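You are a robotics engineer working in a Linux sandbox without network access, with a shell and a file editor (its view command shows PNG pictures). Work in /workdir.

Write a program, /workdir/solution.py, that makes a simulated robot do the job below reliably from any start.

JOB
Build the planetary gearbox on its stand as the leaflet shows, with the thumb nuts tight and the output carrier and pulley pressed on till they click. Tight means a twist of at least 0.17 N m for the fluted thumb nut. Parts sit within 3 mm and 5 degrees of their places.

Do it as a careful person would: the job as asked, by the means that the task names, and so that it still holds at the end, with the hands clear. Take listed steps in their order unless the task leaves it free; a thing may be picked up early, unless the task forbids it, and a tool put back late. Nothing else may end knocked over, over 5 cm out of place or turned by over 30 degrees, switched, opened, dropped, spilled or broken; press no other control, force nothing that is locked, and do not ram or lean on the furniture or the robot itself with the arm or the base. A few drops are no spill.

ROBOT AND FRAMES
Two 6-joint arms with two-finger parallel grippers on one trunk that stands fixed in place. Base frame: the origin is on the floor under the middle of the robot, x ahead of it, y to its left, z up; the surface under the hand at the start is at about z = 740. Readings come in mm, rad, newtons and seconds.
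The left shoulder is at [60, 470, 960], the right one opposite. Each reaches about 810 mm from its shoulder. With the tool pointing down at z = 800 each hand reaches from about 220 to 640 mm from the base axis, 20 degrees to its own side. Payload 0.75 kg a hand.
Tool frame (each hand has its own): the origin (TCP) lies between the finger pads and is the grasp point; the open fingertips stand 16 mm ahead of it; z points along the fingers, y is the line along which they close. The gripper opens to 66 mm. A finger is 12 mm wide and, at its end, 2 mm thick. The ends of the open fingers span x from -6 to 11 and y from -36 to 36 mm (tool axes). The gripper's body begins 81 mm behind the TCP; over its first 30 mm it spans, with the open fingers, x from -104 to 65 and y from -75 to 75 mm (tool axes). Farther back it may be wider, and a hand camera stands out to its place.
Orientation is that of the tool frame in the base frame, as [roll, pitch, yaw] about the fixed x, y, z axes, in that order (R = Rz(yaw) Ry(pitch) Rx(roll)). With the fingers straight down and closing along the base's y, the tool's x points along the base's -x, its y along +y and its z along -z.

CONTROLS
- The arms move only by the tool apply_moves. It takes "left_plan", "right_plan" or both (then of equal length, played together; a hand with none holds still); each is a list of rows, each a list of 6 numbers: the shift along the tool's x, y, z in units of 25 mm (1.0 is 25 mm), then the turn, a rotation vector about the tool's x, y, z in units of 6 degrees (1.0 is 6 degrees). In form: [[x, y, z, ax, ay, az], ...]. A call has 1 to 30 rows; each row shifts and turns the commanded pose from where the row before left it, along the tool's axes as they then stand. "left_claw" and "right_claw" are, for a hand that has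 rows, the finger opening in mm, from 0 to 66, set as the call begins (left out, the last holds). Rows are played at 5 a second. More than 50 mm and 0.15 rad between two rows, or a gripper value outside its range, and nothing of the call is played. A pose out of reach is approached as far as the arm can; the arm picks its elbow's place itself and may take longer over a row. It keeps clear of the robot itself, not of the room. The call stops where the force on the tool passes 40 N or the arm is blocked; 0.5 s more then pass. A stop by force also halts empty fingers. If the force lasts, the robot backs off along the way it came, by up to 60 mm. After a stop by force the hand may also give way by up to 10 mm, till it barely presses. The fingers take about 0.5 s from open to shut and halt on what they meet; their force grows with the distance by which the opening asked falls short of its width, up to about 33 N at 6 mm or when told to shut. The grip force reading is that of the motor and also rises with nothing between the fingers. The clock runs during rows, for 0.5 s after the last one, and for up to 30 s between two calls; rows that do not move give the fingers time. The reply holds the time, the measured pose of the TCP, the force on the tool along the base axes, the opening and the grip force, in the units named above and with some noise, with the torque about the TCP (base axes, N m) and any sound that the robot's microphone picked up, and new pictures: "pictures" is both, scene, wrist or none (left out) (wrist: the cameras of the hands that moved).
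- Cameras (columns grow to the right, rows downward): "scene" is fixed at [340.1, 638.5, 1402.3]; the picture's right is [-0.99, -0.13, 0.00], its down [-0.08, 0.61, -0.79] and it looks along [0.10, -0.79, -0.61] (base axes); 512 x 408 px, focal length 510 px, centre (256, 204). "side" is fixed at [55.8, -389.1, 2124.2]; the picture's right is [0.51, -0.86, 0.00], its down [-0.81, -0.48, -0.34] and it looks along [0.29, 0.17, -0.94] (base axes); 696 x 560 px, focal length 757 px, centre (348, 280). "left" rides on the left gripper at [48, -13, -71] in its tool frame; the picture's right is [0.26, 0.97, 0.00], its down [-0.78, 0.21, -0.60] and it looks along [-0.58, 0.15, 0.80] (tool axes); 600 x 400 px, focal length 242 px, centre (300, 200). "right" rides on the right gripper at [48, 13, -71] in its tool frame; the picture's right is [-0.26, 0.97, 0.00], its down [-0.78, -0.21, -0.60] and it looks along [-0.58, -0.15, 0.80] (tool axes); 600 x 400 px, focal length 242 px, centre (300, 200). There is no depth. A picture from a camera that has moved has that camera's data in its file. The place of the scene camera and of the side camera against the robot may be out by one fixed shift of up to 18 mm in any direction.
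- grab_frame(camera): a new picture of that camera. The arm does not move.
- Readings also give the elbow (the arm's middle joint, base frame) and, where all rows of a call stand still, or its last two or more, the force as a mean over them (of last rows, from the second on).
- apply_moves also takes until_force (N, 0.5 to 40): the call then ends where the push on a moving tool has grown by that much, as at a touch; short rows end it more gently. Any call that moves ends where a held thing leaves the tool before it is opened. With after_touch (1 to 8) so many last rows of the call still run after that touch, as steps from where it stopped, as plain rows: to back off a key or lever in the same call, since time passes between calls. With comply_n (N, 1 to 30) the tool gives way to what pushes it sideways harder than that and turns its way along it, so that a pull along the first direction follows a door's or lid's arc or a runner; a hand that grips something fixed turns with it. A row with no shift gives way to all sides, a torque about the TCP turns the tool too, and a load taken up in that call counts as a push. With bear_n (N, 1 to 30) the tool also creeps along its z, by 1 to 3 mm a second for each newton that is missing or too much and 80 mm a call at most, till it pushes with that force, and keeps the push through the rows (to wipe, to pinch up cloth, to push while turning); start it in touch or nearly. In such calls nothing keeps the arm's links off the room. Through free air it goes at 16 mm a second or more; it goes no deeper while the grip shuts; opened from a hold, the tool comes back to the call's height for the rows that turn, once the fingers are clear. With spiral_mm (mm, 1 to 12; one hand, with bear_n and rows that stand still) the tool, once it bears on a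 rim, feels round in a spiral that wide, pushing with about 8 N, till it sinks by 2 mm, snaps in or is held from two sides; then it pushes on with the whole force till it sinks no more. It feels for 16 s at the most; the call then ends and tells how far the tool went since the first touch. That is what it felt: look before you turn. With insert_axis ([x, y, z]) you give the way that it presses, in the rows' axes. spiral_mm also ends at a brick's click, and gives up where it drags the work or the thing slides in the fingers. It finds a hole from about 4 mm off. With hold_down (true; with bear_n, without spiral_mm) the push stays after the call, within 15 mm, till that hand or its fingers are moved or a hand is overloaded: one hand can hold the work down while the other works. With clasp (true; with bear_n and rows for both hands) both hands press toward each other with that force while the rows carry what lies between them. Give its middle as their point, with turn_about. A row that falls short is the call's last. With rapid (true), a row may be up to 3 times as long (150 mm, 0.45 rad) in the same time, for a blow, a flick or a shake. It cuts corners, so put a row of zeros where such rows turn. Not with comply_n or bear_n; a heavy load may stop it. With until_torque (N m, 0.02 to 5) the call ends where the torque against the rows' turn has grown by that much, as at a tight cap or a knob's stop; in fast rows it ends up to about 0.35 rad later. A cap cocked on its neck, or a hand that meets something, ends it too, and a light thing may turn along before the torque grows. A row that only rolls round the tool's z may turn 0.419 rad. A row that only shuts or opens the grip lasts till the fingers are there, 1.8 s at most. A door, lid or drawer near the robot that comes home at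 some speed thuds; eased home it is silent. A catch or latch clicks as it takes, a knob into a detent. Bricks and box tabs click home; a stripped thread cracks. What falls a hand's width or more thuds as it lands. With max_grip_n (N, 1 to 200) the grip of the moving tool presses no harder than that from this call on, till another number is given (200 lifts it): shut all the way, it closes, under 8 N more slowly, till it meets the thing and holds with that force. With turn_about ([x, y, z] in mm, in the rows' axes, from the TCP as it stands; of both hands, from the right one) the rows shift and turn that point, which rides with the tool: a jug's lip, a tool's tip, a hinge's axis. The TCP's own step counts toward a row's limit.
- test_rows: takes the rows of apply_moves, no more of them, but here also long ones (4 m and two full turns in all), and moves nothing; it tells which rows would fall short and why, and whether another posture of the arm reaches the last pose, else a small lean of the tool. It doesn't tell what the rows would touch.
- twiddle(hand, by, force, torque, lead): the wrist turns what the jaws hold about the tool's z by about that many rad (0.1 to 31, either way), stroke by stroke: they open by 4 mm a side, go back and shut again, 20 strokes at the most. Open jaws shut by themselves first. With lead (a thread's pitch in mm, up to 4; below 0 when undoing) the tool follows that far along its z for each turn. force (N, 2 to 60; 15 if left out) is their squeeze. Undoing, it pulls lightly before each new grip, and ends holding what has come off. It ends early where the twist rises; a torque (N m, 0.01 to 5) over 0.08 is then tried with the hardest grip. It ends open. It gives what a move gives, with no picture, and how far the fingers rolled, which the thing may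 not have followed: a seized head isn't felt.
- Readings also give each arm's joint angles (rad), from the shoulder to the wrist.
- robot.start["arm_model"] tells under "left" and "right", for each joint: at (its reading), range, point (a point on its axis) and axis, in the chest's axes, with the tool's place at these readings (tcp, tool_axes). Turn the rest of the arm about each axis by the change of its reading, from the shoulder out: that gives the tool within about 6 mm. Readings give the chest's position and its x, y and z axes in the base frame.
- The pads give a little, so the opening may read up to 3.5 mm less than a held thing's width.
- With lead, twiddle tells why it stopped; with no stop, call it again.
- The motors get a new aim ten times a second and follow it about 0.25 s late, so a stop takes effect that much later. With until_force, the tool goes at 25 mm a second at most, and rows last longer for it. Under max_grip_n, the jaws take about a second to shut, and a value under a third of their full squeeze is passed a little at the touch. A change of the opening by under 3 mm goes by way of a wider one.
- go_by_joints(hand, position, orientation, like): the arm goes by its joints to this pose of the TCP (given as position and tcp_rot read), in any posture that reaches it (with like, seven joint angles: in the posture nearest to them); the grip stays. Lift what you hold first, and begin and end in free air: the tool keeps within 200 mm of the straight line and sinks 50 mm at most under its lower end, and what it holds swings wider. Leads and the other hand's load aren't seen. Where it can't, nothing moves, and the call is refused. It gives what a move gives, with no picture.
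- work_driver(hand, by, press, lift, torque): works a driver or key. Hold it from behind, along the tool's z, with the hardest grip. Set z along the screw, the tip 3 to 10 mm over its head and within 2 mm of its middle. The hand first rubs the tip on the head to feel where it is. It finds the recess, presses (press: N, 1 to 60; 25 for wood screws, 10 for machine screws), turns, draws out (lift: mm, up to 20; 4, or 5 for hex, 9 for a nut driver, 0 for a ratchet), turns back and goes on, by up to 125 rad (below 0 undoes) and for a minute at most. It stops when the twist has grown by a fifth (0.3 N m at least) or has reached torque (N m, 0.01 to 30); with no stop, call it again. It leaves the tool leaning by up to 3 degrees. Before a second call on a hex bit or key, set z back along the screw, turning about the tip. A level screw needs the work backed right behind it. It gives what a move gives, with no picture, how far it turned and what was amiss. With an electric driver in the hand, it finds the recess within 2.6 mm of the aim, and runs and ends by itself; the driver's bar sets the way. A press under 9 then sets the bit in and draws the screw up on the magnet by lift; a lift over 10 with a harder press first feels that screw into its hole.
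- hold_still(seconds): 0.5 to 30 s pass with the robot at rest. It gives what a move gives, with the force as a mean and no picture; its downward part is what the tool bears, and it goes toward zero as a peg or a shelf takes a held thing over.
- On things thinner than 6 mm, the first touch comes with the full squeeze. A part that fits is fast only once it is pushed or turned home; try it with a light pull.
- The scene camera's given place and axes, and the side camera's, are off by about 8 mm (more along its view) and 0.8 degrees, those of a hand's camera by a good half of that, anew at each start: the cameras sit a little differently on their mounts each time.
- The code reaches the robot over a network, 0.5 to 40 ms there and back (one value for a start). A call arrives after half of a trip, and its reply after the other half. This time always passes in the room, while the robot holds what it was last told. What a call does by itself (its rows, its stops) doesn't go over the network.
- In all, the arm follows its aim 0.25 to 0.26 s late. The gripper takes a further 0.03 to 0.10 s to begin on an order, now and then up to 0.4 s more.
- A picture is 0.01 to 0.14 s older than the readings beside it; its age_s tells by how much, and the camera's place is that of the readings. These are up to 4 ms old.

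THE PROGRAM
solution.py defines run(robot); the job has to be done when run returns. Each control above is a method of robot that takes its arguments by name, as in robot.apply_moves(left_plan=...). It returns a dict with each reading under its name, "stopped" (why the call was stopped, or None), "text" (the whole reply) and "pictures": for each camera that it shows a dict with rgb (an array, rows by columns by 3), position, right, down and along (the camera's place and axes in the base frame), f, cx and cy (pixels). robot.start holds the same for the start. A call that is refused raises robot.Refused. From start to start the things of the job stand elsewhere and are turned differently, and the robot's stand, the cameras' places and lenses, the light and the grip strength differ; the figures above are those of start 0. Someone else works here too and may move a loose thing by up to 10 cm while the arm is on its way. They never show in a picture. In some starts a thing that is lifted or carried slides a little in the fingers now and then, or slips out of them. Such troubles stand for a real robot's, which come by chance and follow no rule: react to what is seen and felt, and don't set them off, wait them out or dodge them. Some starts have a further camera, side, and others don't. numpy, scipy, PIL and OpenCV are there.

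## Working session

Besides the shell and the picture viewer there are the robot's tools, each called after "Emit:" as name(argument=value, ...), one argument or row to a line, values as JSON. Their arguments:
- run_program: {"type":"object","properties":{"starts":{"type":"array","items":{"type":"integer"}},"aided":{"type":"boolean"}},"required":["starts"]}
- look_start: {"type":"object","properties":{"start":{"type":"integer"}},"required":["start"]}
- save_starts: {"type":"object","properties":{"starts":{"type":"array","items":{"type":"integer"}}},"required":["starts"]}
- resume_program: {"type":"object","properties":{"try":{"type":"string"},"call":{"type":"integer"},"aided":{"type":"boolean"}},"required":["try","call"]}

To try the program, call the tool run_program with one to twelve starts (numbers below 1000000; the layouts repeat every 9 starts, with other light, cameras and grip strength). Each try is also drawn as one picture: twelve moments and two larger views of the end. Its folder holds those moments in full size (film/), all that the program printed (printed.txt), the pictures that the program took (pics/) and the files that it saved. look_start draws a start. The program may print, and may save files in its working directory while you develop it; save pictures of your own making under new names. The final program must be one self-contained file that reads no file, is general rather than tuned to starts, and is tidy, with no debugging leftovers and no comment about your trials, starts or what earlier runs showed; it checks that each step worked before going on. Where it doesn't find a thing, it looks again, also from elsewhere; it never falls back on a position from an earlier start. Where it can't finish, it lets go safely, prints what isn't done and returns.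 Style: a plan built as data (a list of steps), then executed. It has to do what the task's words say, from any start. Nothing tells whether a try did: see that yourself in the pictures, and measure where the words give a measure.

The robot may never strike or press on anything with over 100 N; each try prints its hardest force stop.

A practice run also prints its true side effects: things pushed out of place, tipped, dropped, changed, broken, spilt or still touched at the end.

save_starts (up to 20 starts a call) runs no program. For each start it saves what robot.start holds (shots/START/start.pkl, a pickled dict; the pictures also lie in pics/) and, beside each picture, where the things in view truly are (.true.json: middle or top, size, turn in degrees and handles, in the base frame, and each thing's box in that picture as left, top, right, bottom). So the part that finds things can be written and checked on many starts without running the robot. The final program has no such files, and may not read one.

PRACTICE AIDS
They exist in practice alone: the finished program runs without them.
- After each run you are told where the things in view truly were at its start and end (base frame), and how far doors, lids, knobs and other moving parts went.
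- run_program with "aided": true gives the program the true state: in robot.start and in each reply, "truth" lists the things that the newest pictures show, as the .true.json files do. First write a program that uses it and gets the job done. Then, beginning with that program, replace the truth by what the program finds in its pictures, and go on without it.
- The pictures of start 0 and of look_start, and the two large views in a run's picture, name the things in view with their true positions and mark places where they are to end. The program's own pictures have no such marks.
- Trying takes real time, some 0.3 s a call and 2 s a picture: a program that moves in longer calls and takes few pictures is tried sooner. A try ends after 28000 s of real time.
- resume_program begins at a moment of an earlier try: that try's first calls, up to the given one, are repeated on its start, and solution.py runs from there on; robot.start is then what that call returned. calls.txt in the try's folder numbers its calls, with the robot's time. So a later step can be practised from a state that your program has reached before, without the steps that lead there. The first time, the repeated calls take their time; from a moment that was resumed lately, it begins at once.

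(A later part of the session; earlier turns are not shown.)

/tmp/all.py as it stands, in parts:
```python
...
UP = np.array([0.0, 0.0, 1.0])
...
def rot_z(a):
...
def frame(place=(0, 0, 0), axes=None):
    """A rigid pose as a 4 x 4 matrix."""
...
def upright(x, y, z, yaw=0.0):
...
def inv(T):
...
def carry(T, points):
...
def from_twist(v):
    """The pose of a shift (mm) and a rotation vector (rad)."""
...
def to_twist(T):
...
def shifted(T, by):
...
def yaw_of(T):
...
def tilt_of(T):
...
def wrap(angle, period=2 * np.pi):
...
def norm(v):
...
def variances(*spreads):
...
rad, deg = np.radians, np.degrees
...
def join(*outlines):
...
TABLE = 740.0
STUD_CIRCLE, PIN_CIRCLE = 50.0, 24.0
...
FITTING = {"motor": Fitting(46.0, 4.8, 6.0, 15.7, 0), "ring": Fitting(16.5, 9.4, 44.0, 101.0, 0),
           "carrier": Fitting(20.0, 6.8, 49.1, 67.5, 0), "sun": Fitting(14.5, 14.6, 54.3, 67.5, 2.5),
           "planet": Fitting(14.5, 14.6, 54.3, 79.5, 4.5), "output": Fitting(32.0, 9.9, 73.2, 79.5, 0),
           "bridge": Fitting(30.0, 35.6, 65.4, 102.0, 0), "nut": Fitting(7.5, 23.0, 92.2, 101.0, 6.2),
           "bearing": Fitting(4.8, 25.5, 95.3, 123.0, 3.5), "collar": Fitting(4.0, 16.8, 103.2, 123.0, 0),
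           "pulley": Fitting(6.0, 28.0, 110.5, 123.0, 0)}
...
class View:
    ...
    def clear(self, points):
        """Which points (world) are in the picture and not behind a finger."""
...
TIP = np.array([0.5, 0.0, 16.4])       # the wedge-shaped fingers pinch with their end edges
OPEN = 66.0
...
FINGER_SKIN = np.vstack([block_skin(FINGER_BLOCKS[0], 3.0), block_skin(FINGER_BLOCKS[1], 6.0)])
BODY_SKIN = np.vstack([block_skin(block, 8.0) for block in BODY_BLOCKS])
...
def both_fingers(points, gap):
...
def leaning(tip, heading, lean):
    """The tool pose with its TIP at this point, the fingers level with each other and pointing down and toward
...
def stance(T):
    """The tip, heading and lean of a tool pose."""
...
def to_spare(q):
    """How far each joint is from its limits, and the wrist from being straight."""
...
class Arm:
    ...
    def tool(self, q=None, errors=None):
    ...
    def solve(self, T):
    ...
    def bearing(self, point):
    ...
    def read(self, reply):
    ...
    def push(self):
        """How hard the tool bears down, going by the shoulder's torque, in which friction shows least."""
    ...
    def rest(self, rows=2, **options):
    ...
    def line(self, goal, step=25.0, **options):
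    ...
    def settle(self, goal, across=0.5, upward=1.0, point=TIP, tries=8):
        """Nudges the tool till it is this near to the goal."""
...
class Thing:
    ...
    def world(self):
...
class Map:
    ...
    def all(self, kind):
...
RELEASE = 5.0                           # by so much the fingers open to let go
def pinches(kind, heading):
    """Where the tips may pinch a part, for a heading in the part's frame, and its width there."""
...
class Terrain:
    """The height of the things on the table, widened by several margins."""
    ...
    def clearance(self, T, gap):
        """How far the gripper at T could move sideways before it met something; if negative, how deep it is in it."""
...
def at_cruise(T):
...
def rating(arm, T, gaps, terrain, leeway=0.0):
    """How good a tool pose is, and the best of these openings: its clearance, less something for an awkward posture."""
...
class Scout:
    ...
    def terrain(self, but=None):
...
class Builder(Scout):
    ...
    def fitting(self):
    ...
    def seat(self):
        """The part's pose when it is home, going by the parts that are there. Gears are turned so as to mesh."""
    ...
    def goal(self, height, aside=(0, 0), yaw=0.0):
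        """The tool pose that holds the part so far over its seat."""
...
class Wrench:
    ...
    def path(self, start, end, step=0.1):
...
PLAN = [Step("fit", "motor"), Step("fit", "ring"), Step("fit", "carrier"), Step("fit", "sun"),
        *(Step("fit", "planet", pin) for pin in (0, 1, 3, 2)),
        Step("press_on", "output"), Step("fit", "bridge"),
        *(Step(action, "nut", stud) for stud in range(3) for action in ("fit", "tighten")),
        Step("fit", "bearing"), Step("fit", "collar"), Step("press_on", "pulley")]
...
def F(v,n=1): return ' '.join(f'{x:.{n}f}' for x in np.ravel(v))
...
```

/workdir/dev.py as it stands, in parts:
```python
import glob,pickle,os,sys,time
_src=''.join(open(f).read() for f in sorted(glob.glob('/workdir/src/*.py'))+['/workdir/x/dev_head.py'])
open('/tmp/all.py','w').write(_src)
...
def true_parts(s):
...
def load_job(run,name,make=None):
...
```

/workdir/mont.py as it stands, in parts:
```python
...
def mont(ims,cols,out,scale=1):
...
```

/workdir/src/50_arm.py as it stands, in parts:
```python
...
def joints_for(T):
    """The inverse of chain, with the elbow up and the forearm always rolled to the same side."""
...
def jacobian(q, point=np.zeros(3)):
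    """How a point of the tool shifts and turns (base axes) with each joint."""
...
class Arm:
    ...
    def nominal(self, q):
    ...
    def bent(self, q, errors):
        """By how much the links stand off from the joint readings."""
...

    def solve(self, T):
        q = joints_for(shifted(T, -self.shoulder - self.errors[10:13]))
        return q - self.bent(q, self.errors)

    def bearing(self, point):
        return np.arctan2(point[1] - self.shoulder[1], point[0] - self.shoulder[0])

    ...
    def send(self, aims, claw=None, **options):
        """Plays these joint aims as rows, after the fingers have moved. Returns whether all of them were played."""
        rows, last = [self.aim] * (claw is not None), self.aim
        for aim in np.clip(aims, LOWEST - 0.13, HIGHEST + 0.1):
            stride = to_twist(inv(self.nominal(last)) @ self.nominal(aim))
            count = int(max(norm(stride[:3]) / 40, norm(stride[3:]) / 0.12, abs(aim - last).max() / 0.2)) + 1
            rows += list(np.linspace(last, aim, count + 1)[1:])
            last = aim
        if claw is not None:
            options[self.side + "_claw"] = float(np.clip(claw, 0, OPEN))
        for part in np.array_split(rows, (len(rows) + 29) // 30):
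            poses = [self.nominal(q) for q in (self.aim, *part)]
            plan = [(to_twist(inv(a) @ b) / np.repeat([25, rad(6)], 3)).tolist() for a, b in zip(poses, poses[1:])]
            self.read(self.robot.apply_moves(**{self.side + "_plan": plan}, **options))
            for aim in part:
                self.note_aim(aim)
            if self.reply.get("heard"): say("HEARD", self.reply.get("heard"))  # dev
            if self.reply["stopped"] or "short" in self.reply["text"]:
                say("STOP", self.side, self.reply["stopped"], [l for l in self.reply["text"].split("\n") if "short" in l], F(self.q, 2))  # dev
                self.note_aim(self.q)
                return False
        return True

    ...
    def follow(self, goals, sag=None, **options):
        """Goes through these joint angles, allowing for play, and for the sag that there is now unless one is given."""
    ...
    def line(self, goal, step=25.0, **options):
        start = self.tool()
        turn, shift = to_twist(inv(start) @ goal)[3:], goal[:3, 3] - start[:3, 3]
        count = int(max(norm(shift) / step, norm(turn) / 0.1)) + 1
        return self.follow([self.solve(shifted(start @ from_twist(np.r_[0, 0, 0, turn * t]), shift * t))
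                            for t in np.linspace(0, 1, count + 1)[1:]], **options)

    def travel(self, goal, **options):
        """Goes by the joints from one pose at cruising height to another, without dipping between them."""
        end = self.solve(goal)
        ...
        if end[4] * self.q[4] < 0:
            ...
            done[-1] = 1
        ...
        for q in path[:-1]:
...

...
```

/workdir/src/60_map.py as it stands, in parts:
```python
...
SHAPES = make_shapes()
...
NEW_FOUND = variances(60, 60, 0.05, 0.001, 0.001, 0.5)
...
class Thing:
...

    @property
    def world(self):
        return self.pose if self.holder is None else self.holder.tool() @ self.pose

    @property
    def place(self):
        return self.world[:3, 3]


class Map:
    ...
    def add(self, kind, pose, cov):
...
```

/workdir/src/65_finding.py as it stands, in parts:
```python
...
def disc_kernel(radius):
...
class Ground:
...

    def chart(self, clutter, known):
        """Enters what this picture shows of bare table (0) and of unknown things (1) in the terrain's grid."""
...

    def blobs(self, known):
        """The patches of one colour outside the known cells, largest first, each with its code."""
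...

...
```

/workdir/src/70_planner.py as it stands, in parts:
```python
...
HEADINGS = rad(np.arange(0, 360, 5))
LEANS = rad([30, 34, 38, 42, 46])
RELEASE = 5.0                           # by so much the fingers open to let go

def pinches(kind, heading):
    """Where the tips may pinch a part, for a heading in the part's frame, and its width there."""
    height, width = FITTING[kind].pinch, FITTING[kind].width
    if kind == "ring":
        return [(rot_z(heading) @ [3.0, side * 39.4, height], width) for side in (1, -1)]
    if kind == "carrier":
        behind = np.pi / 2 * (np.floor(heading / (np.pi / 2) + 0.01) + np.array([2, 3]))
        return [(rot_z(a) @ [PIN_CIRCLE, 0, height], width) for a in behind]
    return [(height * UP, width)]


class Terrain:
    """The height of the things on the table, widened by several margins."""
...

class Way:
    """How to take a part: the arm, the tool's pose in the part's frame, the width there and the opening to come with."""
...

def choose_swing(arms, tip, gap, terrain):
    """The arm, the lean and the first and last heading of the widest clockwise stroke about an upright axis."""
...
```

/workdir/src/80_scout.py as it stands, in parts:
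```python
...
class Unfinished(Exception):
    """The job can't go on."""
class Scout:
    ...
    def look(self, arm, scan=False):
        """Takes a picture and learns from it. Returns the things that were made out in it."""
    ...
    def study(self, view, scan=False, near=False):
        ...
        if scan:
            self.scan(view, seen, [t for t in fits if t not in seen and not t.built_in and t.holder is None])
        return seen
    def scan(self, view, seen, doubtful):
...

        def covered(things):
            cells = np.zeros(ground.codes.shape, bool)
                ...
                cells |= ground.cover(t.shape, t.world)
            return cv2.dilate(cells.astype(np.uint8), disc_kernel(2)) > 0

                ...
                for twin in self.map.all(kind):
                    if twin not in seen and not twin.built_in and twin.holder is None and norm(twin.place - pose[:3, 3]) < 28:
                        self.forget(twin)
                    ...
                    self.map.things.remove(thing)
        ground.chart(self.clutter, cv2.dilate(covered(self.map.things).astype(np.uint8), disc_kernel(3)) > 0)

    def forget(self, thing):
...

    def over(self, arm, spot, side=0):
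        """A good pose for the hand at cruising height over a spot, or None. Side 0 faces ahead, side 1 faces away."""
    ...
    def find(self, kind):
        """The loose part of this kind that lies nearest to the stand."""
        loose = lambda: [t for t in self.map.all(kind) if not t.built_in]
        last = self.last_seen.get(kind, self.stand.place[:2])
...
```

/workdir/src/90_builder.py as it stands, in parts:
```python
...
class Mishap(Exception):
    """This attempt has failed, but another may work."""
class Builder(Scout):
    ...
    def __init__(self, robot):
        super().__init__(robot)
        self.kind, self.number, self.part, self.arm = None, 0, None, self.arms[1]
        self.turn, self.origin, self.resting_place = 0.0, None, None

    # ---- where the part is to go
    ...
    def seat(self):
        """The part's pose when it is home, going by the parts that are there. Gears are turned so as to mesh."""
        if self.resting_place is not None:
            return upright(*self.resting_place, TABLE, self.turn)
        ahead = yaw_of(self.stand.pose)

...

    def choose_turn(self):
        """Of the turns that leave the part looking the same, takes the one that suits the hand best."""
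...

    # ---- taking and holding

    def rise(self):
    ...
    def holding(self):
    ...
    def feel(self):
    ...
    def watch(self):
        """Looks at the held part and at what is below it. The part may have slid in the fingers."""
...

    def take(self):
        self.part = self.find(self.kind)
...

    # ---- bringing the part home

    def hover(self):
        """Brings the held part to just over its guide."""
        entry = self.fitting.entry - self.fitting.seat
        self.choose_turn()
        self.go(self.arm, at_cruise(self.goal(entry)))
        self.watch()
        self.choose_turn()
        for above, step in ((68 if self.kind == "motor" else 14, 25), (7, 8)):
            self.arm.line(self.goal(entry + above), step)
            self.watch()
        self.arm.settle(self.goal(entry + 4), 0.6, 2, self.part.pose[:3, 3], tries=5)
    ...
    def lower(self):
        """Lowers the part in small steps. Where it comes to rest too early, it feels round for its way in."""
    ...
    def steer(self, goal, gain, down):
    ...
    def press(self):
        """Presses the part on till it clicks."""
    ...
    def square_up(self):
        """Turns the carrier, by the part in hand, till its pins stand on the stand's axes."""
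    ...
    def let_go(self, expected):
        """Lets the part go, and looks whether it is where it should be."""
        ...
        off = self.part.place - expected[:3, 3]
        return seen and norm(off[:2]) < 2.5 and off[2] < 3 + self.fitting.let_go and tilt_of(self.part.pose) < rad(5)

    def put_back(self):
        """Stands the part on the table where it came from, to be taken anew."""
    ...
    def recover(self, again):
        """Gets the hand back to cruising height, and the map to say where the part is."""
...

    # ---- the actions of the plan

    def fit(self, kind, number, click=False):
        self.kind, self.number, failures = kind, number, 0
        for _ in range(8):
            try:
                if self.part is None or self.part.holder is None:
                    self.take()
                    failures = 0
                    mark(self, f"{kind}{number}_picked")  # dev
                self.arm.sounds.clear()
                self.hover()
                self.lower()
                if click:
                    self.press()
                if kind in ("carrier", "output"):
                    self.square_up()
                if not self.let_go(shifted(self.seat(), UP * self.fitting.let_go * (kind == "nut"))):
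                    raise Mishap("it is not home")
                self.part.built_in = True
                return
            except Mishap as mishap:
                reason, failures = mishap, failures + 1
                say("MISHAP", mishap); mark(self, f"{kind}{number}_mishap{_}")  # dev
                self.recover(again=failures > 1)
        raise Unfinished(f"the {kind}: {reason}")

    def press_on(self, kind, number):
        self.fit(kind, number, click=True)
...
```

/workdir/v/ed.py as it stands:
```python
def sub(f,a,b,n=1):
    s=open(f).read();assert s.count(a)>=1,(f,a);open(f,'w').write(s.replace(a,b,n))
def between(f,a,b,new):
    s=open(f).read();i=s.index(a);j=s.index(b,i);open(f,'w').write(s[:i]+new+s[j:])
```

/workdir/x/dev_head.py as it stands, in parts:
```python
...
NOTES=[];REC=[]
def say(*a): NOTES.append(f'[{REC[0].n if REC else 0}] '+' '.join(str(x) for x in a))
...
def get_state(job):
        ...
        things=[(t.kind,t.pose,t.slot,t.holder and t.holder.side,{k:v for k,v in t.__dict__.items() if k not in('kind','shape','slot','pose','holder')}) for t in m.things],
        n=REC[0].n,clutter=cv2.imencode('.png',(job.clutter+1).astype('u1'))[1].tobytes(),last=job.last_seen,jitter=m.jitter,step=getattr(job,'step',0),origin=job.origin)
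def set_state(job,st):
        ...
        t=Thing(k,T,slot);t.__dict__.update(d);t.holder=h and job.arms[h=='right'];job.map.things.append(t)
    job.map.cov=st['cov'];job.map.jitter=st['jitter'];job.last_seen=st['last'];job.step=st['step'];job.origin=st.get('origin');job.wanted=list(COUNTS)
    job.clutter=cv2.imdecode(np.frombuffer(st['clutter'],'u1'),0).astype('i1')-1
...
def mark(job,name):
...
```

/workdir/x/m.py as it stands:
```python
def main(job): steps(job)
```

```bash
cd /workdir && cat > v/a.py <<'EOF'
exec(open('dev.py').read())
def why(arm,T,gap,terrain):
    q=arm.solve(T);sp=np.minimum(to_spare(q),to_spare(arm.solve(at_cruise(T))));tip,h,l=stance(T)
    return f'head {deg(h):.0f} lean {deg(l):.0f} skew {deg(wrap(h-arm.bearing(tip))):.0f} q {F(q,2)} spare {F(sp,2)} room {terrain.clearance(T,gap):.1f}'
for run,name in (('030_start2','ring0_mishap0'),('030_start5','ring0_mishap0'),('030_start5','ring0_mishap2')):
    job,L=load_job(run,name);job.kind='ring';job.turn=0
    ter=job.terrain(job.part)
    for yaw in rad([0,120,240]): print(run,why(job.arm,job.goal(0,yaw=yaw),14.4,ter))
job,L=load_job('030_start2','planet2_fit');job.kind='output';job.turn=0
t=job.map.all('output')[0];ter=job.terrain();print(t.place,deg(yaw_of(t.pose)))
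for lean in rad([38,46]):
  for h in rad(np.arange(-90,91,15)):
    hold=leaning([0,0,32],h,lean)
    T=job.seat()@hold
    print('put',why(job.arms[1],T,14.9,ter))
for h in rad(np.arange(-90,91,15)):
    T=t.world@leaning([0,0,32],h,rad(46))
    print('take',why(job.arms[1],T,18,ter))
EOF
./py v/a.py
```

```text
030_start2 head -128 lean 45 skew -84 q -0.58 1.38 0.20 2.38 -1.60 1.64 spare 2.42 -0.19 -0.26 0.57 0.05 1.31 room 8.0
030_start2 head -8 lean 45 skew 33 q -0.86 1.23 0.53 0.67 0.89 2.12 spare 2.14 -0.04 -0.22 2.28 0.69 0.62 room 6.0
030_start2 head 112 lean 45 skew 158 q -0.88 1.38 0.20 0.31 2.32 0.41 spare 2.12 -0.19 -0.26 2.60 -0.34 2.49 room 6.0
030_start5 head 179 lean 46 skew -139 q -0.63 1.39 0.19 2.65 -2.23 2.44 spare 2.37 -0.20 -0.27 0.30 -0.59 0.51 room 0.0
030_start5 head -61 lean 46 skew -14 q -0.77 1.06 0.86 2.65 -0.52 0.73 spare 2.23 0.13 0.33 0.17 0.32 2.22 room -22.7
030_start5 head 59 lean 46 skew 102 q -0.96 1.39 0.19 0.77 1.81 1.32 spare 2.04 -0.20 -0.27 2.15 0.20 1.53 room -22.6
030_start5 head 178 lean 46 skew -140 q -0.63 1.39 0.19 2.65 -2.24 2.45 spare 2.37 -0.20 -0.27 0.30 -0.60 0.50 room 0.0
030_start5 head -62 lean 46 skew -15 q -0.77 1.06 0.87 2.61 -0.51 0.77 spare 2.23 0.13 0.34 0.19 0.31 2.18 room -23.1
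030_start5 head 58 lean 46 skew 101 q -0.96 1.39 0.19 0.78 1.80 1.34 spare 2.04 -0.20 -0.27 2.14 0.21 1.52 room -16.6
[ 599.05 -302.99  740.  ] 33.66780708905186
put head -86 lean 38 skew -125 q 0.82 1.30 0.21 2.61 -2.07 2.16 spare 2.18 -0.11 -0.25 0.34 -0.38 0.79 room 8.0
put head -71 lean 38 skew -110 q 0.85 1.30 0.21 2.54 -1.94 1.94 spare 2.15 -0.11 -0.25 0.41 -0.26 1.01 room 8.0
put head -56 lean 38 skew -95 q 0.87 1.29 0.21 2.49 -1.80 1.74 spare 2.13 -0.10 -0.25 0.46 -0.12 1.21 room 8.0
put head -41 lean 38 skew -80 q 0.88 1.29 0.21 2.48 -1.65 1.53 spare 2.12 -0.10 -0.25 0.47 0.03 1.42 room 8.0
put head -26 lean 38 skew -65 q 0.87 1.28 0.21 2.50 -1.49 1.32 spare 2.13 -0.09 -0.25 0.44 0.19 1.63 room 8.0
put head -11 lean 38 skew -50 q 0.85 1.28 0.21 2.57 -1.33 1.08 spare 2.15 -0.09 -0.25 0.37 0.34 1.87 room 8.0
put head 4 lean 38 skew -35 q 0.81 0.99 0.78 2.60 -0.93 0.97 spare 2.19 0.20 0.21 0.30 0.68 1.98 room 8.0
put head 19 lean 38 skew -20 q 0.76 0.89 0.98 2.73 -0.71 0.67 spare 2.24 0.30 0.44 0.16 0.51 2.28 room 8.0
put head 34 lean 38 skew -5 q 0.70 0.85 1.06 3.02 -0.58 0.19 spare 2.30 0.34 0.52 -0.09 0.38 2.76 room 8.0
put head 49 lean 38 skew 10 q 0.64 0.86 1.04 0.23 0.61 2.78 spare 2.36 0.33 0.51 2.72 0.41 0.12 room 8.0
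put head 64 lean 38 skew 25 q 0.58 0.91 0.94 0.47 0.77 2.35 spare 2.42 0.28 0.39 2.48 0.57 0.51 room 8.0
put head 79 lean 38 skew 40 q 0.53 1.04 0.69 0.57 1.02 2.09 spare 2.47 0.15 0.10 2.38 0.82 0.76 room 8.0
put head 94 lean 38 skew 55 q 0.50 1.28 0.21 0.61 1.38 1.97 spare 2.50 -0.09 -0.25 2.34 0.64 0.93 room 8.0
put head -86 lean 46 skew -125 q 0.84 1.33 0.21 2.50 -2.13 2.13 spare 2.16 -0.14 -0.25 0.45 -0.44 0.82 room 8.0
put head -71 lean 46 skew -110 q 0.88 1.32 0.21 2.41 -1.99 1.93 spare 2.12 -0.13 -0.25 0.54 -0.30 1.02 room 8.0
put head -56 lean 46 skew -95 q 0.90 1.32 0.21 2.36 -1.83 1.75 spare 2.10 -0.13 -0.25 0.59 -0.13 1.20 room 8.0
put head -41 lean 46 skew -80 q 0.91 1.32 0.21 2.34 -1.65 1.57 spare 2.09 -0.13 -0.25 0.61 0.04 1.38 room 8.0
put head -26 lean 46 skew -65 q 0.91 1.32 0.21 2.36 -1.46 1.38 spare 2.09 -0.13 -0.25 0.59 0.22 1.57 room 8.0
put head -11 lean 46 skew -50 q 0.88 1.13 0.57 2.37 -1.13 1.30 spare 2.12 0.06 -0.04 0.53 0.49 1.65 room 8.0
put head 4 lean 46 skew -35 q 0.84 0.94 0.96 2.36 -0.79 1.21 spare 2.16 0.25 0.44 0.51 0.59 1.74 room 8.0
put head 19 lean 46 skew -20 q 0.78 0.84 1.15 2.45 -0.51 0.95 spare 2.22 0.35 0.64 0.37 0.31 2.00 room 8.0
put head 34 lean 46 skew -5 q 0.71 0.80 1.23 2.88 -0.33 0.33 spare 2.29 0.39 0.72 -0.00 0.13 2.62 room 8.0
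put head 49 lean 46 skew 10 q 0.63 0.81 1.22 0.45 0.37 2.56 spare 2.37 0.38 0.71 2.50 0.17 0.27 room 8.0
put head 64 lean 46 skew 25 q 0.56 0.86 1.11 0.75 0.59 2.08 spare 2.44 0.33 0.60 2.20 0.39 0.73 room 8.0
put head 79 lean 46 skew 40 q 0.50 0.98 0.88 0.80 0.88 1.87 spare 2.50 0.21 0.35 2.15 0.68 0.96 room 8.0
put head 94 lean 46 skew 55 q 0.47 1.31 0.21 0.75 1.33 1.89 spare 2.53 -0.12 -0.25 2.20 0.70 0.99 room 8.0
take head -56 lean 46 skew -74 q 0.58 0.99 1.13 2.26 -1.20 1.96 spare 2.42 0.20 0.62 0.63 0.37 0.99 room -10.7
take head -41 lean 46 skew -59 q 0.57 0.86 1.39 2.12 -0.94 1.94 spare 2.43 0.33 0.89 0.69 0.65 1.01 room -12.4
take head -26 lean 46 skew -44 q 0.53 0.77 1.59 1.92 -0.69 1.94 spare 2.47 0.42 1.10 0.75 0.49 1.01 room -11.3
take head -11 lean 46 skew -29 q 0.47 0.70 1.74 1.62 -0.46 2.01 spare 2.53 0.49 1.25 0.78 0.26 0.94 room -10.1
take head 4 lean 46 skew -14 q 0.39 0.66 1.83 1.11 -0.26 2.27 spare 2.61 0.53 1.17 0.64 0.06 0.68 room -9.8
take head 19 lean 46 skew 1 q 0.29 0.65 1.86 3.00 0.17 0.11 spare 2.71 0.54 1.14 -0.05 -0.03 -0.03 room -11.4
take head 34 lean 46 skew 16 q 0.19 0.67 1.82 1.91 0.30 0.93 spare 2.81 0.52 1.18 1.04 0.10 0.95 room -12.3
take head 49 lean 46 skew 31 q 0.11 0.71 1.72 1.46 0.51 1.13 spare 2.89 0.48 1.22 1.49 0.31 1.25 room -9.7
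take head 64 lean 46 skew 46 q 0.06 0.78 1.56 1.19 0.74 1.18 spare 2.94 0.41 1.06 1.76 0.54 1.41 room -8.8
take head 79 lean 46 skew 61 q 0.03 0.88 1.35 1.00 0.99 1.18 spare 2.97 0.31 0.84 1.95 0.79 1.51 room -9.3
take head 94 lean 46 skew 76 q 0.02 1.01 1.07 0.86 1.26 1.16 spare 2.98 0.18 0.55 2.09 0.66 1.59 room -10.2
take head 109 lean 46 skew 91 q 0.03 1.21 0.66 0.76 1.57 1.15 spare 2.97 -0.02 0.09 2.17 0.33 1.61 room -11.3
take head 124 lean 46 skew 106 q 0.06 1.43 0.21 0.72 1.90 1.13 spare 2.94 -0.24 -0.25 2.17 0.05 1.66 room -12.2
```

```bash
cd /workdir && cat > v/a.py <<'EOF'
exec(open('dev.py').read())
def pic(job,but,T=None,gap=0,c=(585,-40),r=170):
    ter=job.terrain(but);h=ter.grown[0];im=np.clip((h-TABLE+2)*2,0,255).astype('u1');im=np.dstack([im]*3)
    im[job.clutter==1,0]=200;im[job.clutter==-1,2]=np.maximum(im[job.clutter==-1,2],70)
    if T is not None:
        skin=np.vstack([both_fingers(FINGER_SKIN,gap),BODY_SKIN]);P=carry(T,skin);low=P[:,2]-np.minimum(0.06*norm(skin[:,::2]-TIP[::2]),7)
        cells=ter.cells(P);bad=h[cells]>low
        for u,v,b,z in zip(*cells,bad,low):
            if z<TABLE+105: im[u,v]=(255,255,0) if b else (0,160,0)
        print('bad',np.round(skin[bad][:6]),np.round(P[bad][:6]))
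    x,y=np.array(c)-Terrain.CORNER
    return im[x-r:x+r,y-r:y+r][::-1,::-1]
ims=[]
job,L=load_job('030_start5','ring0_mishap0');job.kind='ring';job.turn=0
ims.append(pic(job,job.part,job.goal(0,yaw=rad(120)),14.4))
job,L=load_job('030_start2','planet2_fit');t=job.map.all('output')[0]
ims.append(pic(job,None,t.world@leaning([0,0,32],0,rad(46)),18,(599,-250)))
mont(ims,2,'v/a.png',2)
EOF
./py v/a.py
```

```text
bad [[-22. -34. -38.]
 [ -9. -34. -49.]] [[557.  13. 822.]
 [558.  12. 839.]]
bad [[ -2.  -9.  16.]
 [ -3.  -9.  14.]
 [ -4. -10.  11.]
 [ -2.  -9.  16.]
 [ -3. -10.  14.]
 [ -4. -10.  11.]] [[ 593. -296.  770.]
 [ 590. -298.  771.]
 [ 588. -299.  773.]
 [ 592. -296.  770.]
 [ 590. -297.  771.]
 [ 587. -298.  773.]]
```

View /workdir/v/a.png

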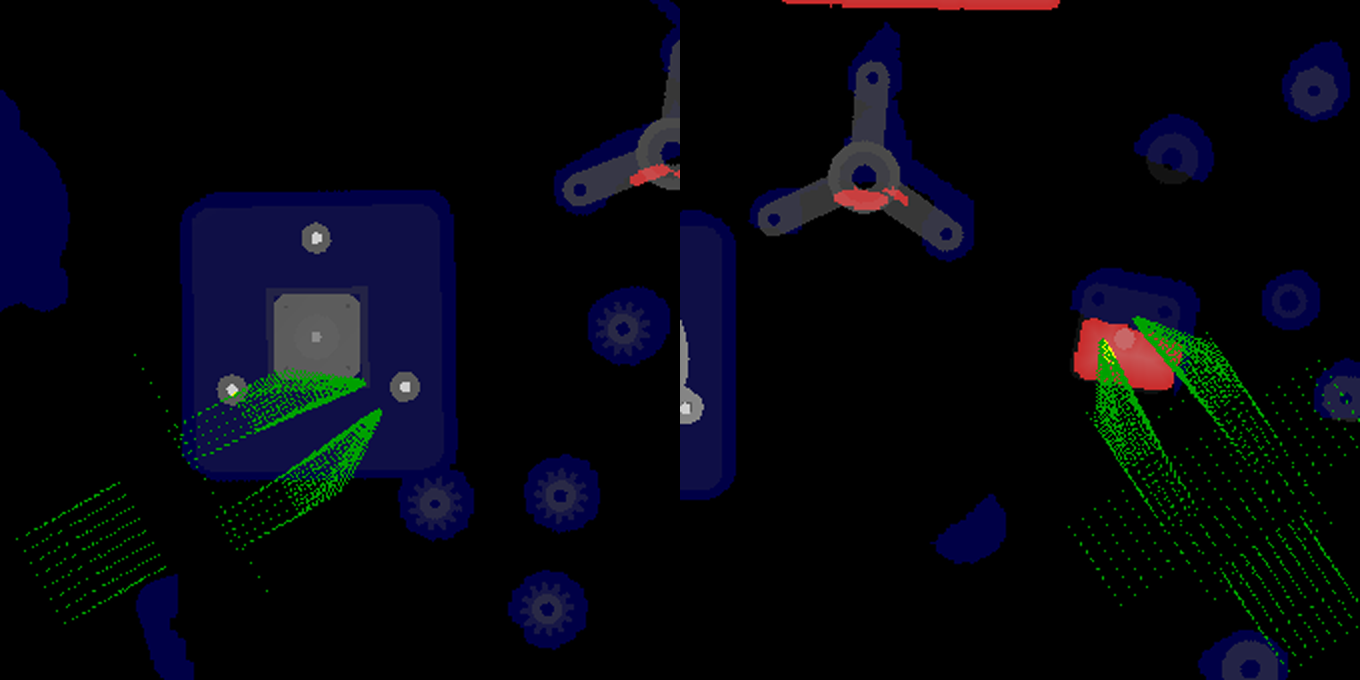

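```bash
cd /workdir && cat > v/a.py <<'EOF'
exec(open('dev.py').read())
job,L=load_job('030_start5','ring0_mishap0');job.kind='ring';job.turn=0
ter=job.terrain(job.part);seat=job.seat()
for arm,hs in ((job.arms[0],np.arange(-95,0,4)),(job.arms[1],np.arange(-10,95,4))):
  print(arm.side,'     ',' '.join(f'{h:5d}' for h in hs))
  for n in (0,1):
    for lean in (34,38,42,46,50,54):
        row=[]
        for h in rad(hs):
            p,w=pinches('ring',h)[n];T=shifted(seat,-UP)@leaning(p,h,rad(lean));r=rating(arm,T,[w+RELEASE],ter)[0]
            row.append(f'{r:5.1f}' if r>-99 else ('    c' if ter.clearance(T,w+RELEASE)<0 else '    .'))
        print(n,lean,'     ',' '.join(row))
EOF
./py v/a.py
```

```text
left         -95   -91   -87   -83   -79   -75   -71   -67   -63   -59   -55   -51   -47   -43   -39   -35   -31   -27   -23   -19   -15   -11    -7    -3
0 34           c     c     c     c     c     .     .     .     .     .     c     c     c     c     c     c     c     c     c     .     .     .     .     .
0 38           c     c     c     c     c     .     .     .     .     .     c     c     c     c     c     c     c     c     c     .     .     .     .     .
0 42           c     c     c     c     c     .     .     .     .     .     c     c     c     c     c     c     c     c     c   1.7   4.9   3.3     .     .
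0 46           c     c     c     c     c     .     .     .     .     .     c     c     c     c     c     c     c     c     c   3.3   5.9   6.3   6.8   2.1
0 50           c     c     c     c     c     .     .     .     .   1.2     c     c     c     c     c     c     c     c     c   3.7   6.6   7.4   8.5   5.1
0 54           c     c     c     c     c     .     .     .   5.0   3.0     c     c     c     c     c     c     c     c     c   3.8   6.6   7.7   9.2   6.3
1 34           c     c     c     c     c     c     c     c     c     .     .     .     .     c     c     c     c     c     c     c     c     c     .     .
1 38           c     c     c     c     c     c     c     c     .     .     .     .     .     c     c     c     c     c     c     c     c     c     .     .
1 42           c     c     c     c     c     c     c     c     c   3.8     .     .     .     c     c     c     c     c     c     c     c     c     .     .
1 46           c     c     c     c     c     c     c     c     c   6.0     .     .     .     c     c     c     c     c     c     c     c     c     .     .
1 50           c     c     c     c     c     c     c     c     c   6.3   7.8     .     .     .     c     c     c     c     c     c     c     c     .     .
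1 54           c     c     c     c     c     c     c     c     c   5.1   6.4     .     .     .     c     c     c     c     c     c     c     c     .     .
right         -10    -6    -2     2     6    10    14    18    22    26    30    34    38    42    46    50    54    58    62    66    70    74    78    82    86    90    94
0 34           .     .     .     .     .     c     c     c     c     c     c     c     c     c     .   6.1   9.3   7.7   3.6     c     c     c     c     c     c     c     c
0 38           .     .     .     .     .     c     c     c     c     c     c     c     c     c     .   6.8  11.2   7.8   3.8     c     c     c     c     c     c     c     c
0 42           .     .     .     .     .     c     c     c     c     c     c     c     c     c     .   7.4   9.7   7.8     .     c     c     c     c     c     c     c     c
0 46           .     .     .     .     .     c     c     c     c     c     c     c     c     c     .   6.7   9.1   6.7     .     c     c     c     c     c     c     c     c
0 50           .     .     .     .     .     c     c     c     c     c     c     c     c     c     .   6.5   8.0   7.3     .     c     c     c     c     c     c     c     c
0 54           .     .     .     .     .     c     c     c     c     c     c     c     c     c     .     .   7.5   6.0     .     c     c     c     c     c     c     c     c
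1 34           c     .   4.2   7.0   9.1   9.2   7.4   5.9     .     c     c     c     c     c     c     c     c     .     .     .     .     .     c     c     c     c     c
1 38           c     .   5.1   7.6   9.5   9.5   7.8   5.3     .     c     c     c     c     c     c     c     c   1.6   1.9     .     .     .     c     c     c     c     c
1 42           c     .   5.3   7.6   9.5   9.5   7.8   5.4     .     c     c     c     c     c     c     c     c     .   6.4   6.1     .     .     c     c     c     c     c
1 46           c     .   5.3   7.6   9.5   9.5   7.7   4.8     .     c     c     c     c     c     c     c     c     .   7.5   8.5   4.3     .     c     c     c     c     c
1 50           c     .   5.3   7.6   9.5   9.5   7.4   4.0     .     c     c     c     c     c     c     c     c     .   7.7   9.3   6.5   0.4     c     c     c     c     c
1 54           c     .   5.3   7.6   9.5   9.5   7.3   3.8     c     c     c     c     c     c     c     c     c     .   6.7   9.5   7.3   2.7     c     c     c     c     c
```

```bash
cd /workdir && python3 - <<'EOF'
exec(open('v/ed.py').read())
f='src/50_arm.py'
between(f,'    def solve(self, T):','    def bearing','''    def solve(self, T, near=None):
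        """The joint readings for a tool pose: in the usual posture, or with the wrist as near as can be to a given one."""
        q = joints_for(shifted(T, -self.shoulder - self.errors[10:13]))
        if near is not None:
            twins = near + wrap(np.array([q, q + [0, 0, 0, np.pi, -2 * q[4], np.pi]]) - near)
            q = twins[norm(twins - near).argmin()]
        return q - self.bent(q, self.errors)

''')
between(f,'        return self.follow([self.solve(shifted(start','    def travel','''        path = [self.q]
        for t in np.linspace(0, 1, count + 1)[1:]:
            path.append(self.solve(shifted(start @ from_twist(np.r_[0, 0, 0, turn * t]), shift * t), path[-1]))
        return self.follow(path[1:], **options)

''')
sub(f,'''            stride = to_twist(inv(self.nominal(last)) @ self.nominal(aim))
            count = int(max(norm(stride[:3]) / 40, norm(stride[3:]) / 0.12, abs(aim - last).max() / 0.2)) + 1
''','''            speed = np.max([abs(jacobian(q) @ (aim - last)) for q in np.linspace(last, aim, 5)], 0)
            count = int(max(norm(speed[:3]) / 40, norm(speed[3:]) / 0.12, abs(aim - last).max() / 0.2)) + 1
''')

f='src/65_finding.py'
between(f,'    def chart(self','    def blobs','''    def chart(self, clutter, known, loose):
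        """Enters what this picture shows of bare table (0) and of unknown things (1) in the terrain's grid.
        What was unknown where a loose part now stands becomes unseen (-1)."""
        marks = cv2.morphologyEx(((self.codes > 0) & ~known).astype(np.uint8), cv2.MORPH_OPEN, disc_kernel(3)) + np.uint8(1)
        marks[(self.codes < 0) | known] = 0
        marks[loose] = 3
        offset = self.corner - Terrain.CORNER
        marks = cv2.warpAffine(marks, np.array([[self.STEP, 0, offset[1]], [0, self.STEP, offset[0]]]), clutter.shape[::-1],
                               flags=cv2.INTER_NEAREST)
        clutter[:] = np.choose(marks, [clutter, 0, 1, -abs(clutter)])

''')
f='src/80_scout.py'
sub(f,'''        def covered(things):''','''        def covered(things, margin=2):''')
sub(f,'''cv2.dilate(cells.astype(np.uint8), disc_kernel(2)) > 0''','''cv2.dilate(cells.astype(np.uint8), disc_kernel(margin)) > 0''')
sub(f,'''        ground.chart(self.clutter, cv2.dilate(covered(self.map.things).astype(np.uint8), disc_kernel(3)) > 0)''',
'''        ground.chart(self.clutter, covered(self.map.things, 5), covered((t for t in seen if t.loose), 5))''')
sub(f,"t not in seen and not t.built_in and t.holder is None])","t not in seen and t.loose])")
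sub(f,"twin not in seen and not twin.built_in and twin.holder is None and","twin not in seen and twin.loose and")
sub(f,'''        loose = lambda: [t for t in self.map.all(kind) if not t.built_in]''','''        loose = lambda: [t for t in self.map.all(kind) if t.loose]''')
sub('src/60_map.py','''    @property
    def place(self):''','''    @property
    def loose(self):
        return self.holder is None and not self.built_in

    @property
    def place(self):''')

f='src/70_planner.py'
sub(f,"LEANS = rad([30, 34, 38, 42, 46])","LEANS = rad([30, 34, 38, 42, 46, 50])")
between(f,'class Way:','def choose_swing','''# How to take a part: the tool's pose in the part's frame, and the opening to come with.
Way = namedtuple("Way", "score arm hold gap")


class Ways:
    """The ways in which a kind of part can be held, each with a score for setting it on its seat so."""

    def __init__(self, arms, kind, seat, terrain):
        self.width, self.terrain, self.holds = FITTING[kind].width, terrain, []
        classes = max(1, round(SHAPES[kind].period / HEADINGS[1]) * (kind != "nut"))
        for arm in arms:
            for lean in LEANS:
                for points in zip(*(pinches(kind, heading) for heading in HEADINGS)):
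                    holds = [leaning(point, heading, lean) for point, heading in zip(points, HEADINGS)]
                    puts = np.array([rating(arm, shifted(seat, -UP) @ hold, [self.width + RELEASE], terrain)[0] for hold in holds])
                    worst = np.minimum(puts, np.maximum(np.minimum(np.roll(puts, 1), np.roll(puts, -1)), -4))
                    puts = np.resize(((puts + worst) / 2).reshape(-1, classes).max(0), len(holds))
                    self.holds += [(arm, hold, put, 3 * abs(lean - rad(36))) for hold, put in zip(holds, puts)]

    def best(self, pose, direct=True):
        """The best Way to take the part from this pose: to its seat if direct, else just to lift it."""
        ways = [Way(-np.inf, None, None, 0)]
        for arm, hold, put, steepness in self.holds:
            if put > -np.inf or not direct:
                take, gap = rating(arm, pose @ hold, [min(self.width + more, OPEN) for more in (17, 12, 8)], self.terrain)
                scores = (take, put if direct else take)
                ways.append(Way(min(scores) + 0.3 * max(scores) - steepness, arm, hold, gap))
        return max(ways, key=lambda way: way.score)


''')
between(f,'def pinches(','class Terrain','''def pinches(kind, heading):
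    """Where the tips may pinch a part, for a heading in the part's frame."""
    height = FITTING[kind].pinch
    if kind == "ring":
        return [rot_z(heading) @ [3.0, side * 39.4, height] for side in (1, -1)]
    if kind == "carrier":
        behind = np.pi / 2 * (np.floor(heading / (np.pi / 2) + 0.01) + np.array([2, 3]))
        return [rot_z(a) @ [PIN_CIRCLE, 0, height] for a in behind]
    return [height * UP]


''')
EOF
cat > v/a.py <<'EOF'
exec(open('dev.py').read())
job,L=load_job('030_start5','survey')
for a in job.arms: a.errors=a.errors*0
order=[(s.kind,s.number) for s in PLAN if s.action!='tighten']
for s in range(9):
    job.map.things=[];job.clutter[:]=0
    st=job.map.add('stand',upright(*((535,-90.5) if s==0 else (585,-40)),TABLE),NEW_FOUND)
    for k,T in true_parts(s): job.map.add(k,T,NEW_FOUND)
    row=[];t0=time.time()
    for kind,n in order:
        job.kind,job.number,job.turn=kind,n,0
        l=[t for t in job.map.all(kind) if t.loose]
        if not l: job.map.add(kind,job.seat(),NEW_FOUND).built_in=True;row.append(kind[:3]+' ?');continue
        p=min(l,key=lambda t:norm(t.place-st.place))
        w=Ways(job.arms,kind,shifted(job.seat(),UP*job.fitting.let_go),job.terrain()).best(p.pose)
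        row.append(f'{kind[:3]} {w.score:4.1f}'+(f'{w.arm.side[0]}{deg(stance(w.hold)[2]):.0f}' if w.arm else '   '))
        p.pose=job.seat();p.built_in=True
    print(s,' '.join(row),round(time.time()-t0))
EOF
./py v/a.py
```

```text
0 mot 13.2r34 rin  6.3l50 car 11.7l50 sun 10.1r38 pla 10.8r34 pla 12.7r34 pla  8.0r50 pla 10.9r38 out 13.7r34 bri 14.1r38 nut 14.2r34 nut 14.1r38 nut 14.2r38 bea 14.0r34 col 10.9r34 pul 12.6r34 17
1 mot 12.5r50 rin  7.4l50 car 13.7r42 sun 10.0r42 pla  9.5r38 pla 12.0r38 pla  8.1r42 pla 12.1r42 out 14.1r38 bri 12.6r38 nut 10.3r46 nut 12.6r38 nut 14.2r34 bea 12.7r38 col 10.9r38 pul 14.0r38 11
2 mot  8.7r50 rin  7.6l50 car 13.1l50 sun 10.0r42 pla  9.9r38 pla 12.1r38 pla  8.1r42 pla 12.2r42 out 14.1r38 bri 12.6r38 nut 10.3r46 nut 14.0r42 nut 14.2r34 bea 14.2r38 col 10.8r38 pul 13.9r38 13
3 mot  9.8r50 rin  8.4l50 car 12.9l50 sun 10.0r42 pla  9.9r38 pla 12.0r38 pla  8.1r42 pla 12.1r42 out 13.8r38 bri 12.2r46 nut 10.1r46 nut 13.9r42 nut 14.2r38 bea 14.1r42 col 10.9r38 pul 12.7r38 12
4 mot 12.6r50 rin  6.5l50 car 13.0l50 sun  9.6r42 pla  9.5r38 pla 12.0r38 pla  8.1r42 pla 12.2r42 out 14.1r38 bri 13.6r42 nut  9.8r46 nut 13.9r42 nut 14.2r34 bea 14.3r38 col 10.9r38 pul 13.7r38 15
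5 mot 12.5r50 rin  4.0l46 car 12.8l50 sun 10.0r42 pla  9.9r38 pla 12.1r38 pla  8.1r42 pla 12.2r42 out 14.1r38 bri 12.8r38 nut 10.3r46 nut 13.7r42 nut 14.2r38 bea 14.2r38 col 10.9r38 pul 14.2r38 13
6 mot 11.3r34 rin  3.9l46 car 13.7r42 sun  9.9r50 pla  9.5r38 pla 12.0r38 pla  8.2r42 pla 12.2r42 out 14.1r38 bri 12.7r38 nut  9.9r46 nut 13.7r42 nut 14.2r34 bea 14.2r38 col 10.9r38 pul 14.1r38 12
7 mot 11.5r34 rin  2.1l50 car 11.4l50 sun 10.0r42 pla  9.5r38 pla 12.1r38 pla  8.2r42 pla 12.1r42 out 13.9r38 bri 12.8r38 nut 10.3r46 nut 13.9r42 nut 14.1r38 bea 14.1r42 col 10.9r38 pul 13.5r42 13
8 mot 12.2r50 rin  8.4l50 car 11.9l50 sun 10.0r50 pla  9.9r38 pla 11.6r38 pla  8.1r42 pla 11.8r38 out 13.9r42 bri 12.8r38 nut 10.3r46 nut 12.6r42 nut 14.2r38 bea 14.0r42 col 10.9r38 pul 14.0r38 11
```

```bash
cd /workdir && python3 - <<'EOF'
exec(open('v/ed.py').read())
f='src/90_builder.py'
sub(f,"        self.kind, self.number, self.part, self.arm = None, 0, None, self.arms[1]\n        self.turn, self.origin, self.resting_place = 0.0, None, None\n",
"        self.kind, self.number, self.part, self.arm, self.turn = None, 0, None, self.arms[1], 0.0\n")
sub(f,'''        if self.resting_place is not None:
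            return upright(*self.resting_place, TABLE, self.turn)
''','')
between(f,'    def choose_turn(self):','    # ---- taking and holding','''    def ways(self):
        self.turn = 0.0
        return Ways(self.arms, self.kind, shifted(self.seat(), UP * self.fitting.let_go), self.terrain(self.part))

    def choose_turn(self):
        """Of the turns that leave the part looking the same, takes the one that suits the hand best."""
        terrain, gaps = self.terrain(self.part), [self.fitting.width + RELEASE]
        period = self.part.shape.period * (self.kind != "nut") or rad(5)
        score, yaw = max((rating(self.arm, self.goal(self.fitting.let_go, yaw=yaw), gaps, terrain, 0.07)[0] + (yaw == 0), yaw)
                         for yaw in np.arange(0, 2 * np.pi - 0.01, period))
        self.turn += yaw
        say("TURN", F(score), F(deg(stance(self.goal(0))[1:])))  # dev
        if score == -np.inf:
            raise Mishap("it can't be brought to its place as it is held")
        return yaw

''')
between(f,'    def take(self):','    # ---- bringing the part home','''    def take(self, fair):
        """Takes the part. Where there is no fair way from where it lies to its seat, it is first set down elsewhere."""
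        self.part = self.find(self.kind)
        ways = self.ways()
        way = ways.best(self.part.pose)
        if way.score < fair:
            lifting = ways.best(self.part.pose, direct=False)
            say("POOR", F(way.score), F(lifting.score))  # dev
            if lifting.score > way.score + 2:
                self.lift(lifting)
                self.put_down()
                way = self.ways().best(self.part.pose)
        self.lift(way)

    def lift(self, way):
        if way.arm is None:
            raise Mishap("no hand can take it where it lies")
        arm = self.arm = way.arm
        grasp = lambda height=0: shifted(self.part.world @ way.hold, UP * height)
        say("PICK", self.kind, arm.side, F(deg(stance(grasp())[1:])), way.gap, F(way.score))  # dev
        self.go(arm, at_cruise(grasp()), claw=way.gap)
        for height in (self.part.shape.top - self.fitting.pinch + 14, 3, None):
            if self.part not in self.look(arm, scan=True):
                raise Mishap("it was not where it had been seen")
            if height is not None:
                arm.line(grasp(height), step=25 if height > 3 else 8)
        arm.settle(grasp(), 0.7, 0.8)
        in_hand = inv(arm.tool()) @ self.part.world
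        arm.rest(claw=0)
        self.feel()
        self.chart_bare(self.part)
        centred = shifted(in_hand, [0, -carry(in_hand @ way.hold, TIP)[1], 0])
        self.map.put(self.part, centred, variances(1, 1, 1, 0.04, 0.04, 0.06), arm)
        arm.line(shifted(arm.tool(), UP * 30), step=10)
        self.watch()
        self.rise()

    def put_down(self):
        """Stands the part on a free spot of the table from which it can be taken in a good way."""
        ways, options = self.ways(), []
        for spot in self.free_spots(self.part, ways.terrain):
            for yaw in rad(np.arange(0, 360, 15)):
                pose = upright(*spot, TABLE, yaw)
                score = rating(self.arm, pose @ inv(self.part.pose), [self.fitting.width + RELEASE], ways.terrain)[0]
                if score > -np.inf:
                    options.append((min(score + 3, ways.best(pose).score) - norm(spot - self.part.place[:2]) / 150, pose))
        if not options:
            raise Unfinished(f"there is no room to set the {self.kind} down")
        score, pose = max(options, key=lambda option: option[0])
        say("PUT DOWN", F(score), F(pose[:2, 3]), F(deg(yaw_of(pose))), len(options))  # dev
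        goal = lambda height: shifted(pose, UP * height) @ inv(self.part.pose)
        self.go(self.arm, at_cruise(goal(0)))
        self.arm.line(goal(30))
        self.arm.line(goal(6), step=8)
        for _ in range(10):
            if self.part.place[2] < TABLE - 2 or self.arm.push() > 4:
                break
            self.steer(goal(0), 0.5, 2)
        self.let_go(upright(*self.part.place[:2], TABLE, yaw_of(self.part.world)))

''')
sub(f,'''        self.choose_turn()
        self.go(self.arm, at_cruise(self.goal(entry)))
        self.watch()
        self.choose_turn()
''','''        self.choose_turn()
        for _ in range(3):
            self.go(self.arm, at_cruise(self.goal(entry)))
            self.watch()
            if not self.choose_turn():
                break
''')
between(f,'    def put_back(self):','    # ---- the actions of the plan','''    def recover(self, regrip):
        """Gets the hand back to cruising height, and the map to say where the part is."""
        if self.part.holder is not None and self.holding():
            self.rise()
            if regrip:
                self.put_down()
            return
        if self.part.holder is not None: say("LOST at", F(self.part.place))  # dev
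        if self.part in self.map.things and (self.part.holder is not None or self.part.place[2] < TABLE + 4):
            self.forget(self.part)
        self.part.holder = None
        self.arm.rest(claw=min(self.fitting.width + 12, OPEN))
        self.rise()
        self.arm.rest(claw=OPEN)
        self.look(self.arm, scan=True)

''')
between(f,'    def fit(self, kind','    def press_on','''    def fit(self, kind, number, click=False):
        self.kind, self.number, failures = kind, number, 0
        for attempt in range(8):
            try:
                if attempt:
                    self.recover(regrip=failures > 1)
                if self.part is None or self.part.holder is None:
                    failures = 0
                    self.take(fair=5.5 - attempt)
                    mark(self, f"{kind}{number}_picked")  # dev
                self.arm.sounds.clear()
                self.hover()
                self.lower()
                if click:
                    self.press()
                if kind in ("carrier", "output"):
                    self.square_up()
                self.let_go(shifted(self.seat(), UP * self.fitting.let_go * (kind == "nut")))
                self.part.built_in = True
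                return
            except Mishap as mishap:
                reason, failures = mishap, failures + 1
                say("MISHAP", mishap); mark(self, f"{kind}{number}_mishap{attempt}")  # dev
        raise Unfinished(f"the {kind}: {reason}")

''')
sub(f,'''        return seen and norm(off[:2]) < 2.5 and off[2] < 3 + self.fitting.let_go and tilt_of(self.part.pose) < rad(5)
''','''        if not seen or norm(off[:2]) > 2.5 or off[2] > 3 + self.fitting.let_go or tilt_of(self.part.pose) > rad(5):
            raise Mishap("it did not stay where it was put")
''')
f='src/80_scout.py'
sub(f,'''    def over(self''','''    def chart_bare(self, thing):
        """Notes that there is bare table under a thing."""
        x, y = (thing.place[:2] - Terrain.CORNER).astype(int)
        cv2.circle(self.clutter, (int(y), int(x)), int(thing.shape.radius) + 15, 0, cv2.FILLED)

    def free_spots(self, thing, terrain):
        """Some spots of bare table with room for the thing, the nearest first."""
        room = cv2.distanceTransform(((terrain.grown[0] < TABLE) & (self.clutter == 0)).astype(np.uint8), cv2.DIST_L2, 5)
        spots = []
        for spot in sorted(10 * np.argwhere(room[::10, ::10] > thing.shape.radius + 12) + Terrain.CORNER,
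                           key=lambda spot: norm(spot - thing.place[:2])):
            if len(spots) < 8 and all(norm(spot - other) > 55 for other in spots):
                spots.append(spot)
        return spots

    def over(self''')
sub('x/dev_head.py',",origin=job.origin)",")")
sub('x/dev_head.py',"job.origin=st.get('origin');","")
EOF
cat > v/a.py <<'EOF'
exec(open('dev.py').read())
job,L=load_job('030_start5','ring0_picked');job.kind='ring'
def go(*a): print(NOTES[-1],time.time()-t0);sys.exit()
job.go=go;t0=time.time()
print(job.free_spots(job.part,job.terrain(job.part)))
job.put_down()
EOF
./py v/a.py; ./py build.py x/m.py
```

```text
[array([530, 120]), array([700, 260]), array([760, 210]), array([640, 280]), array([800, 170]), array([760, 270]), array([470, 140]), array([680, 320])]
[0] PUT DOWN 9.4 530.0 120.0 120.0 34 5.2160139083862305
```

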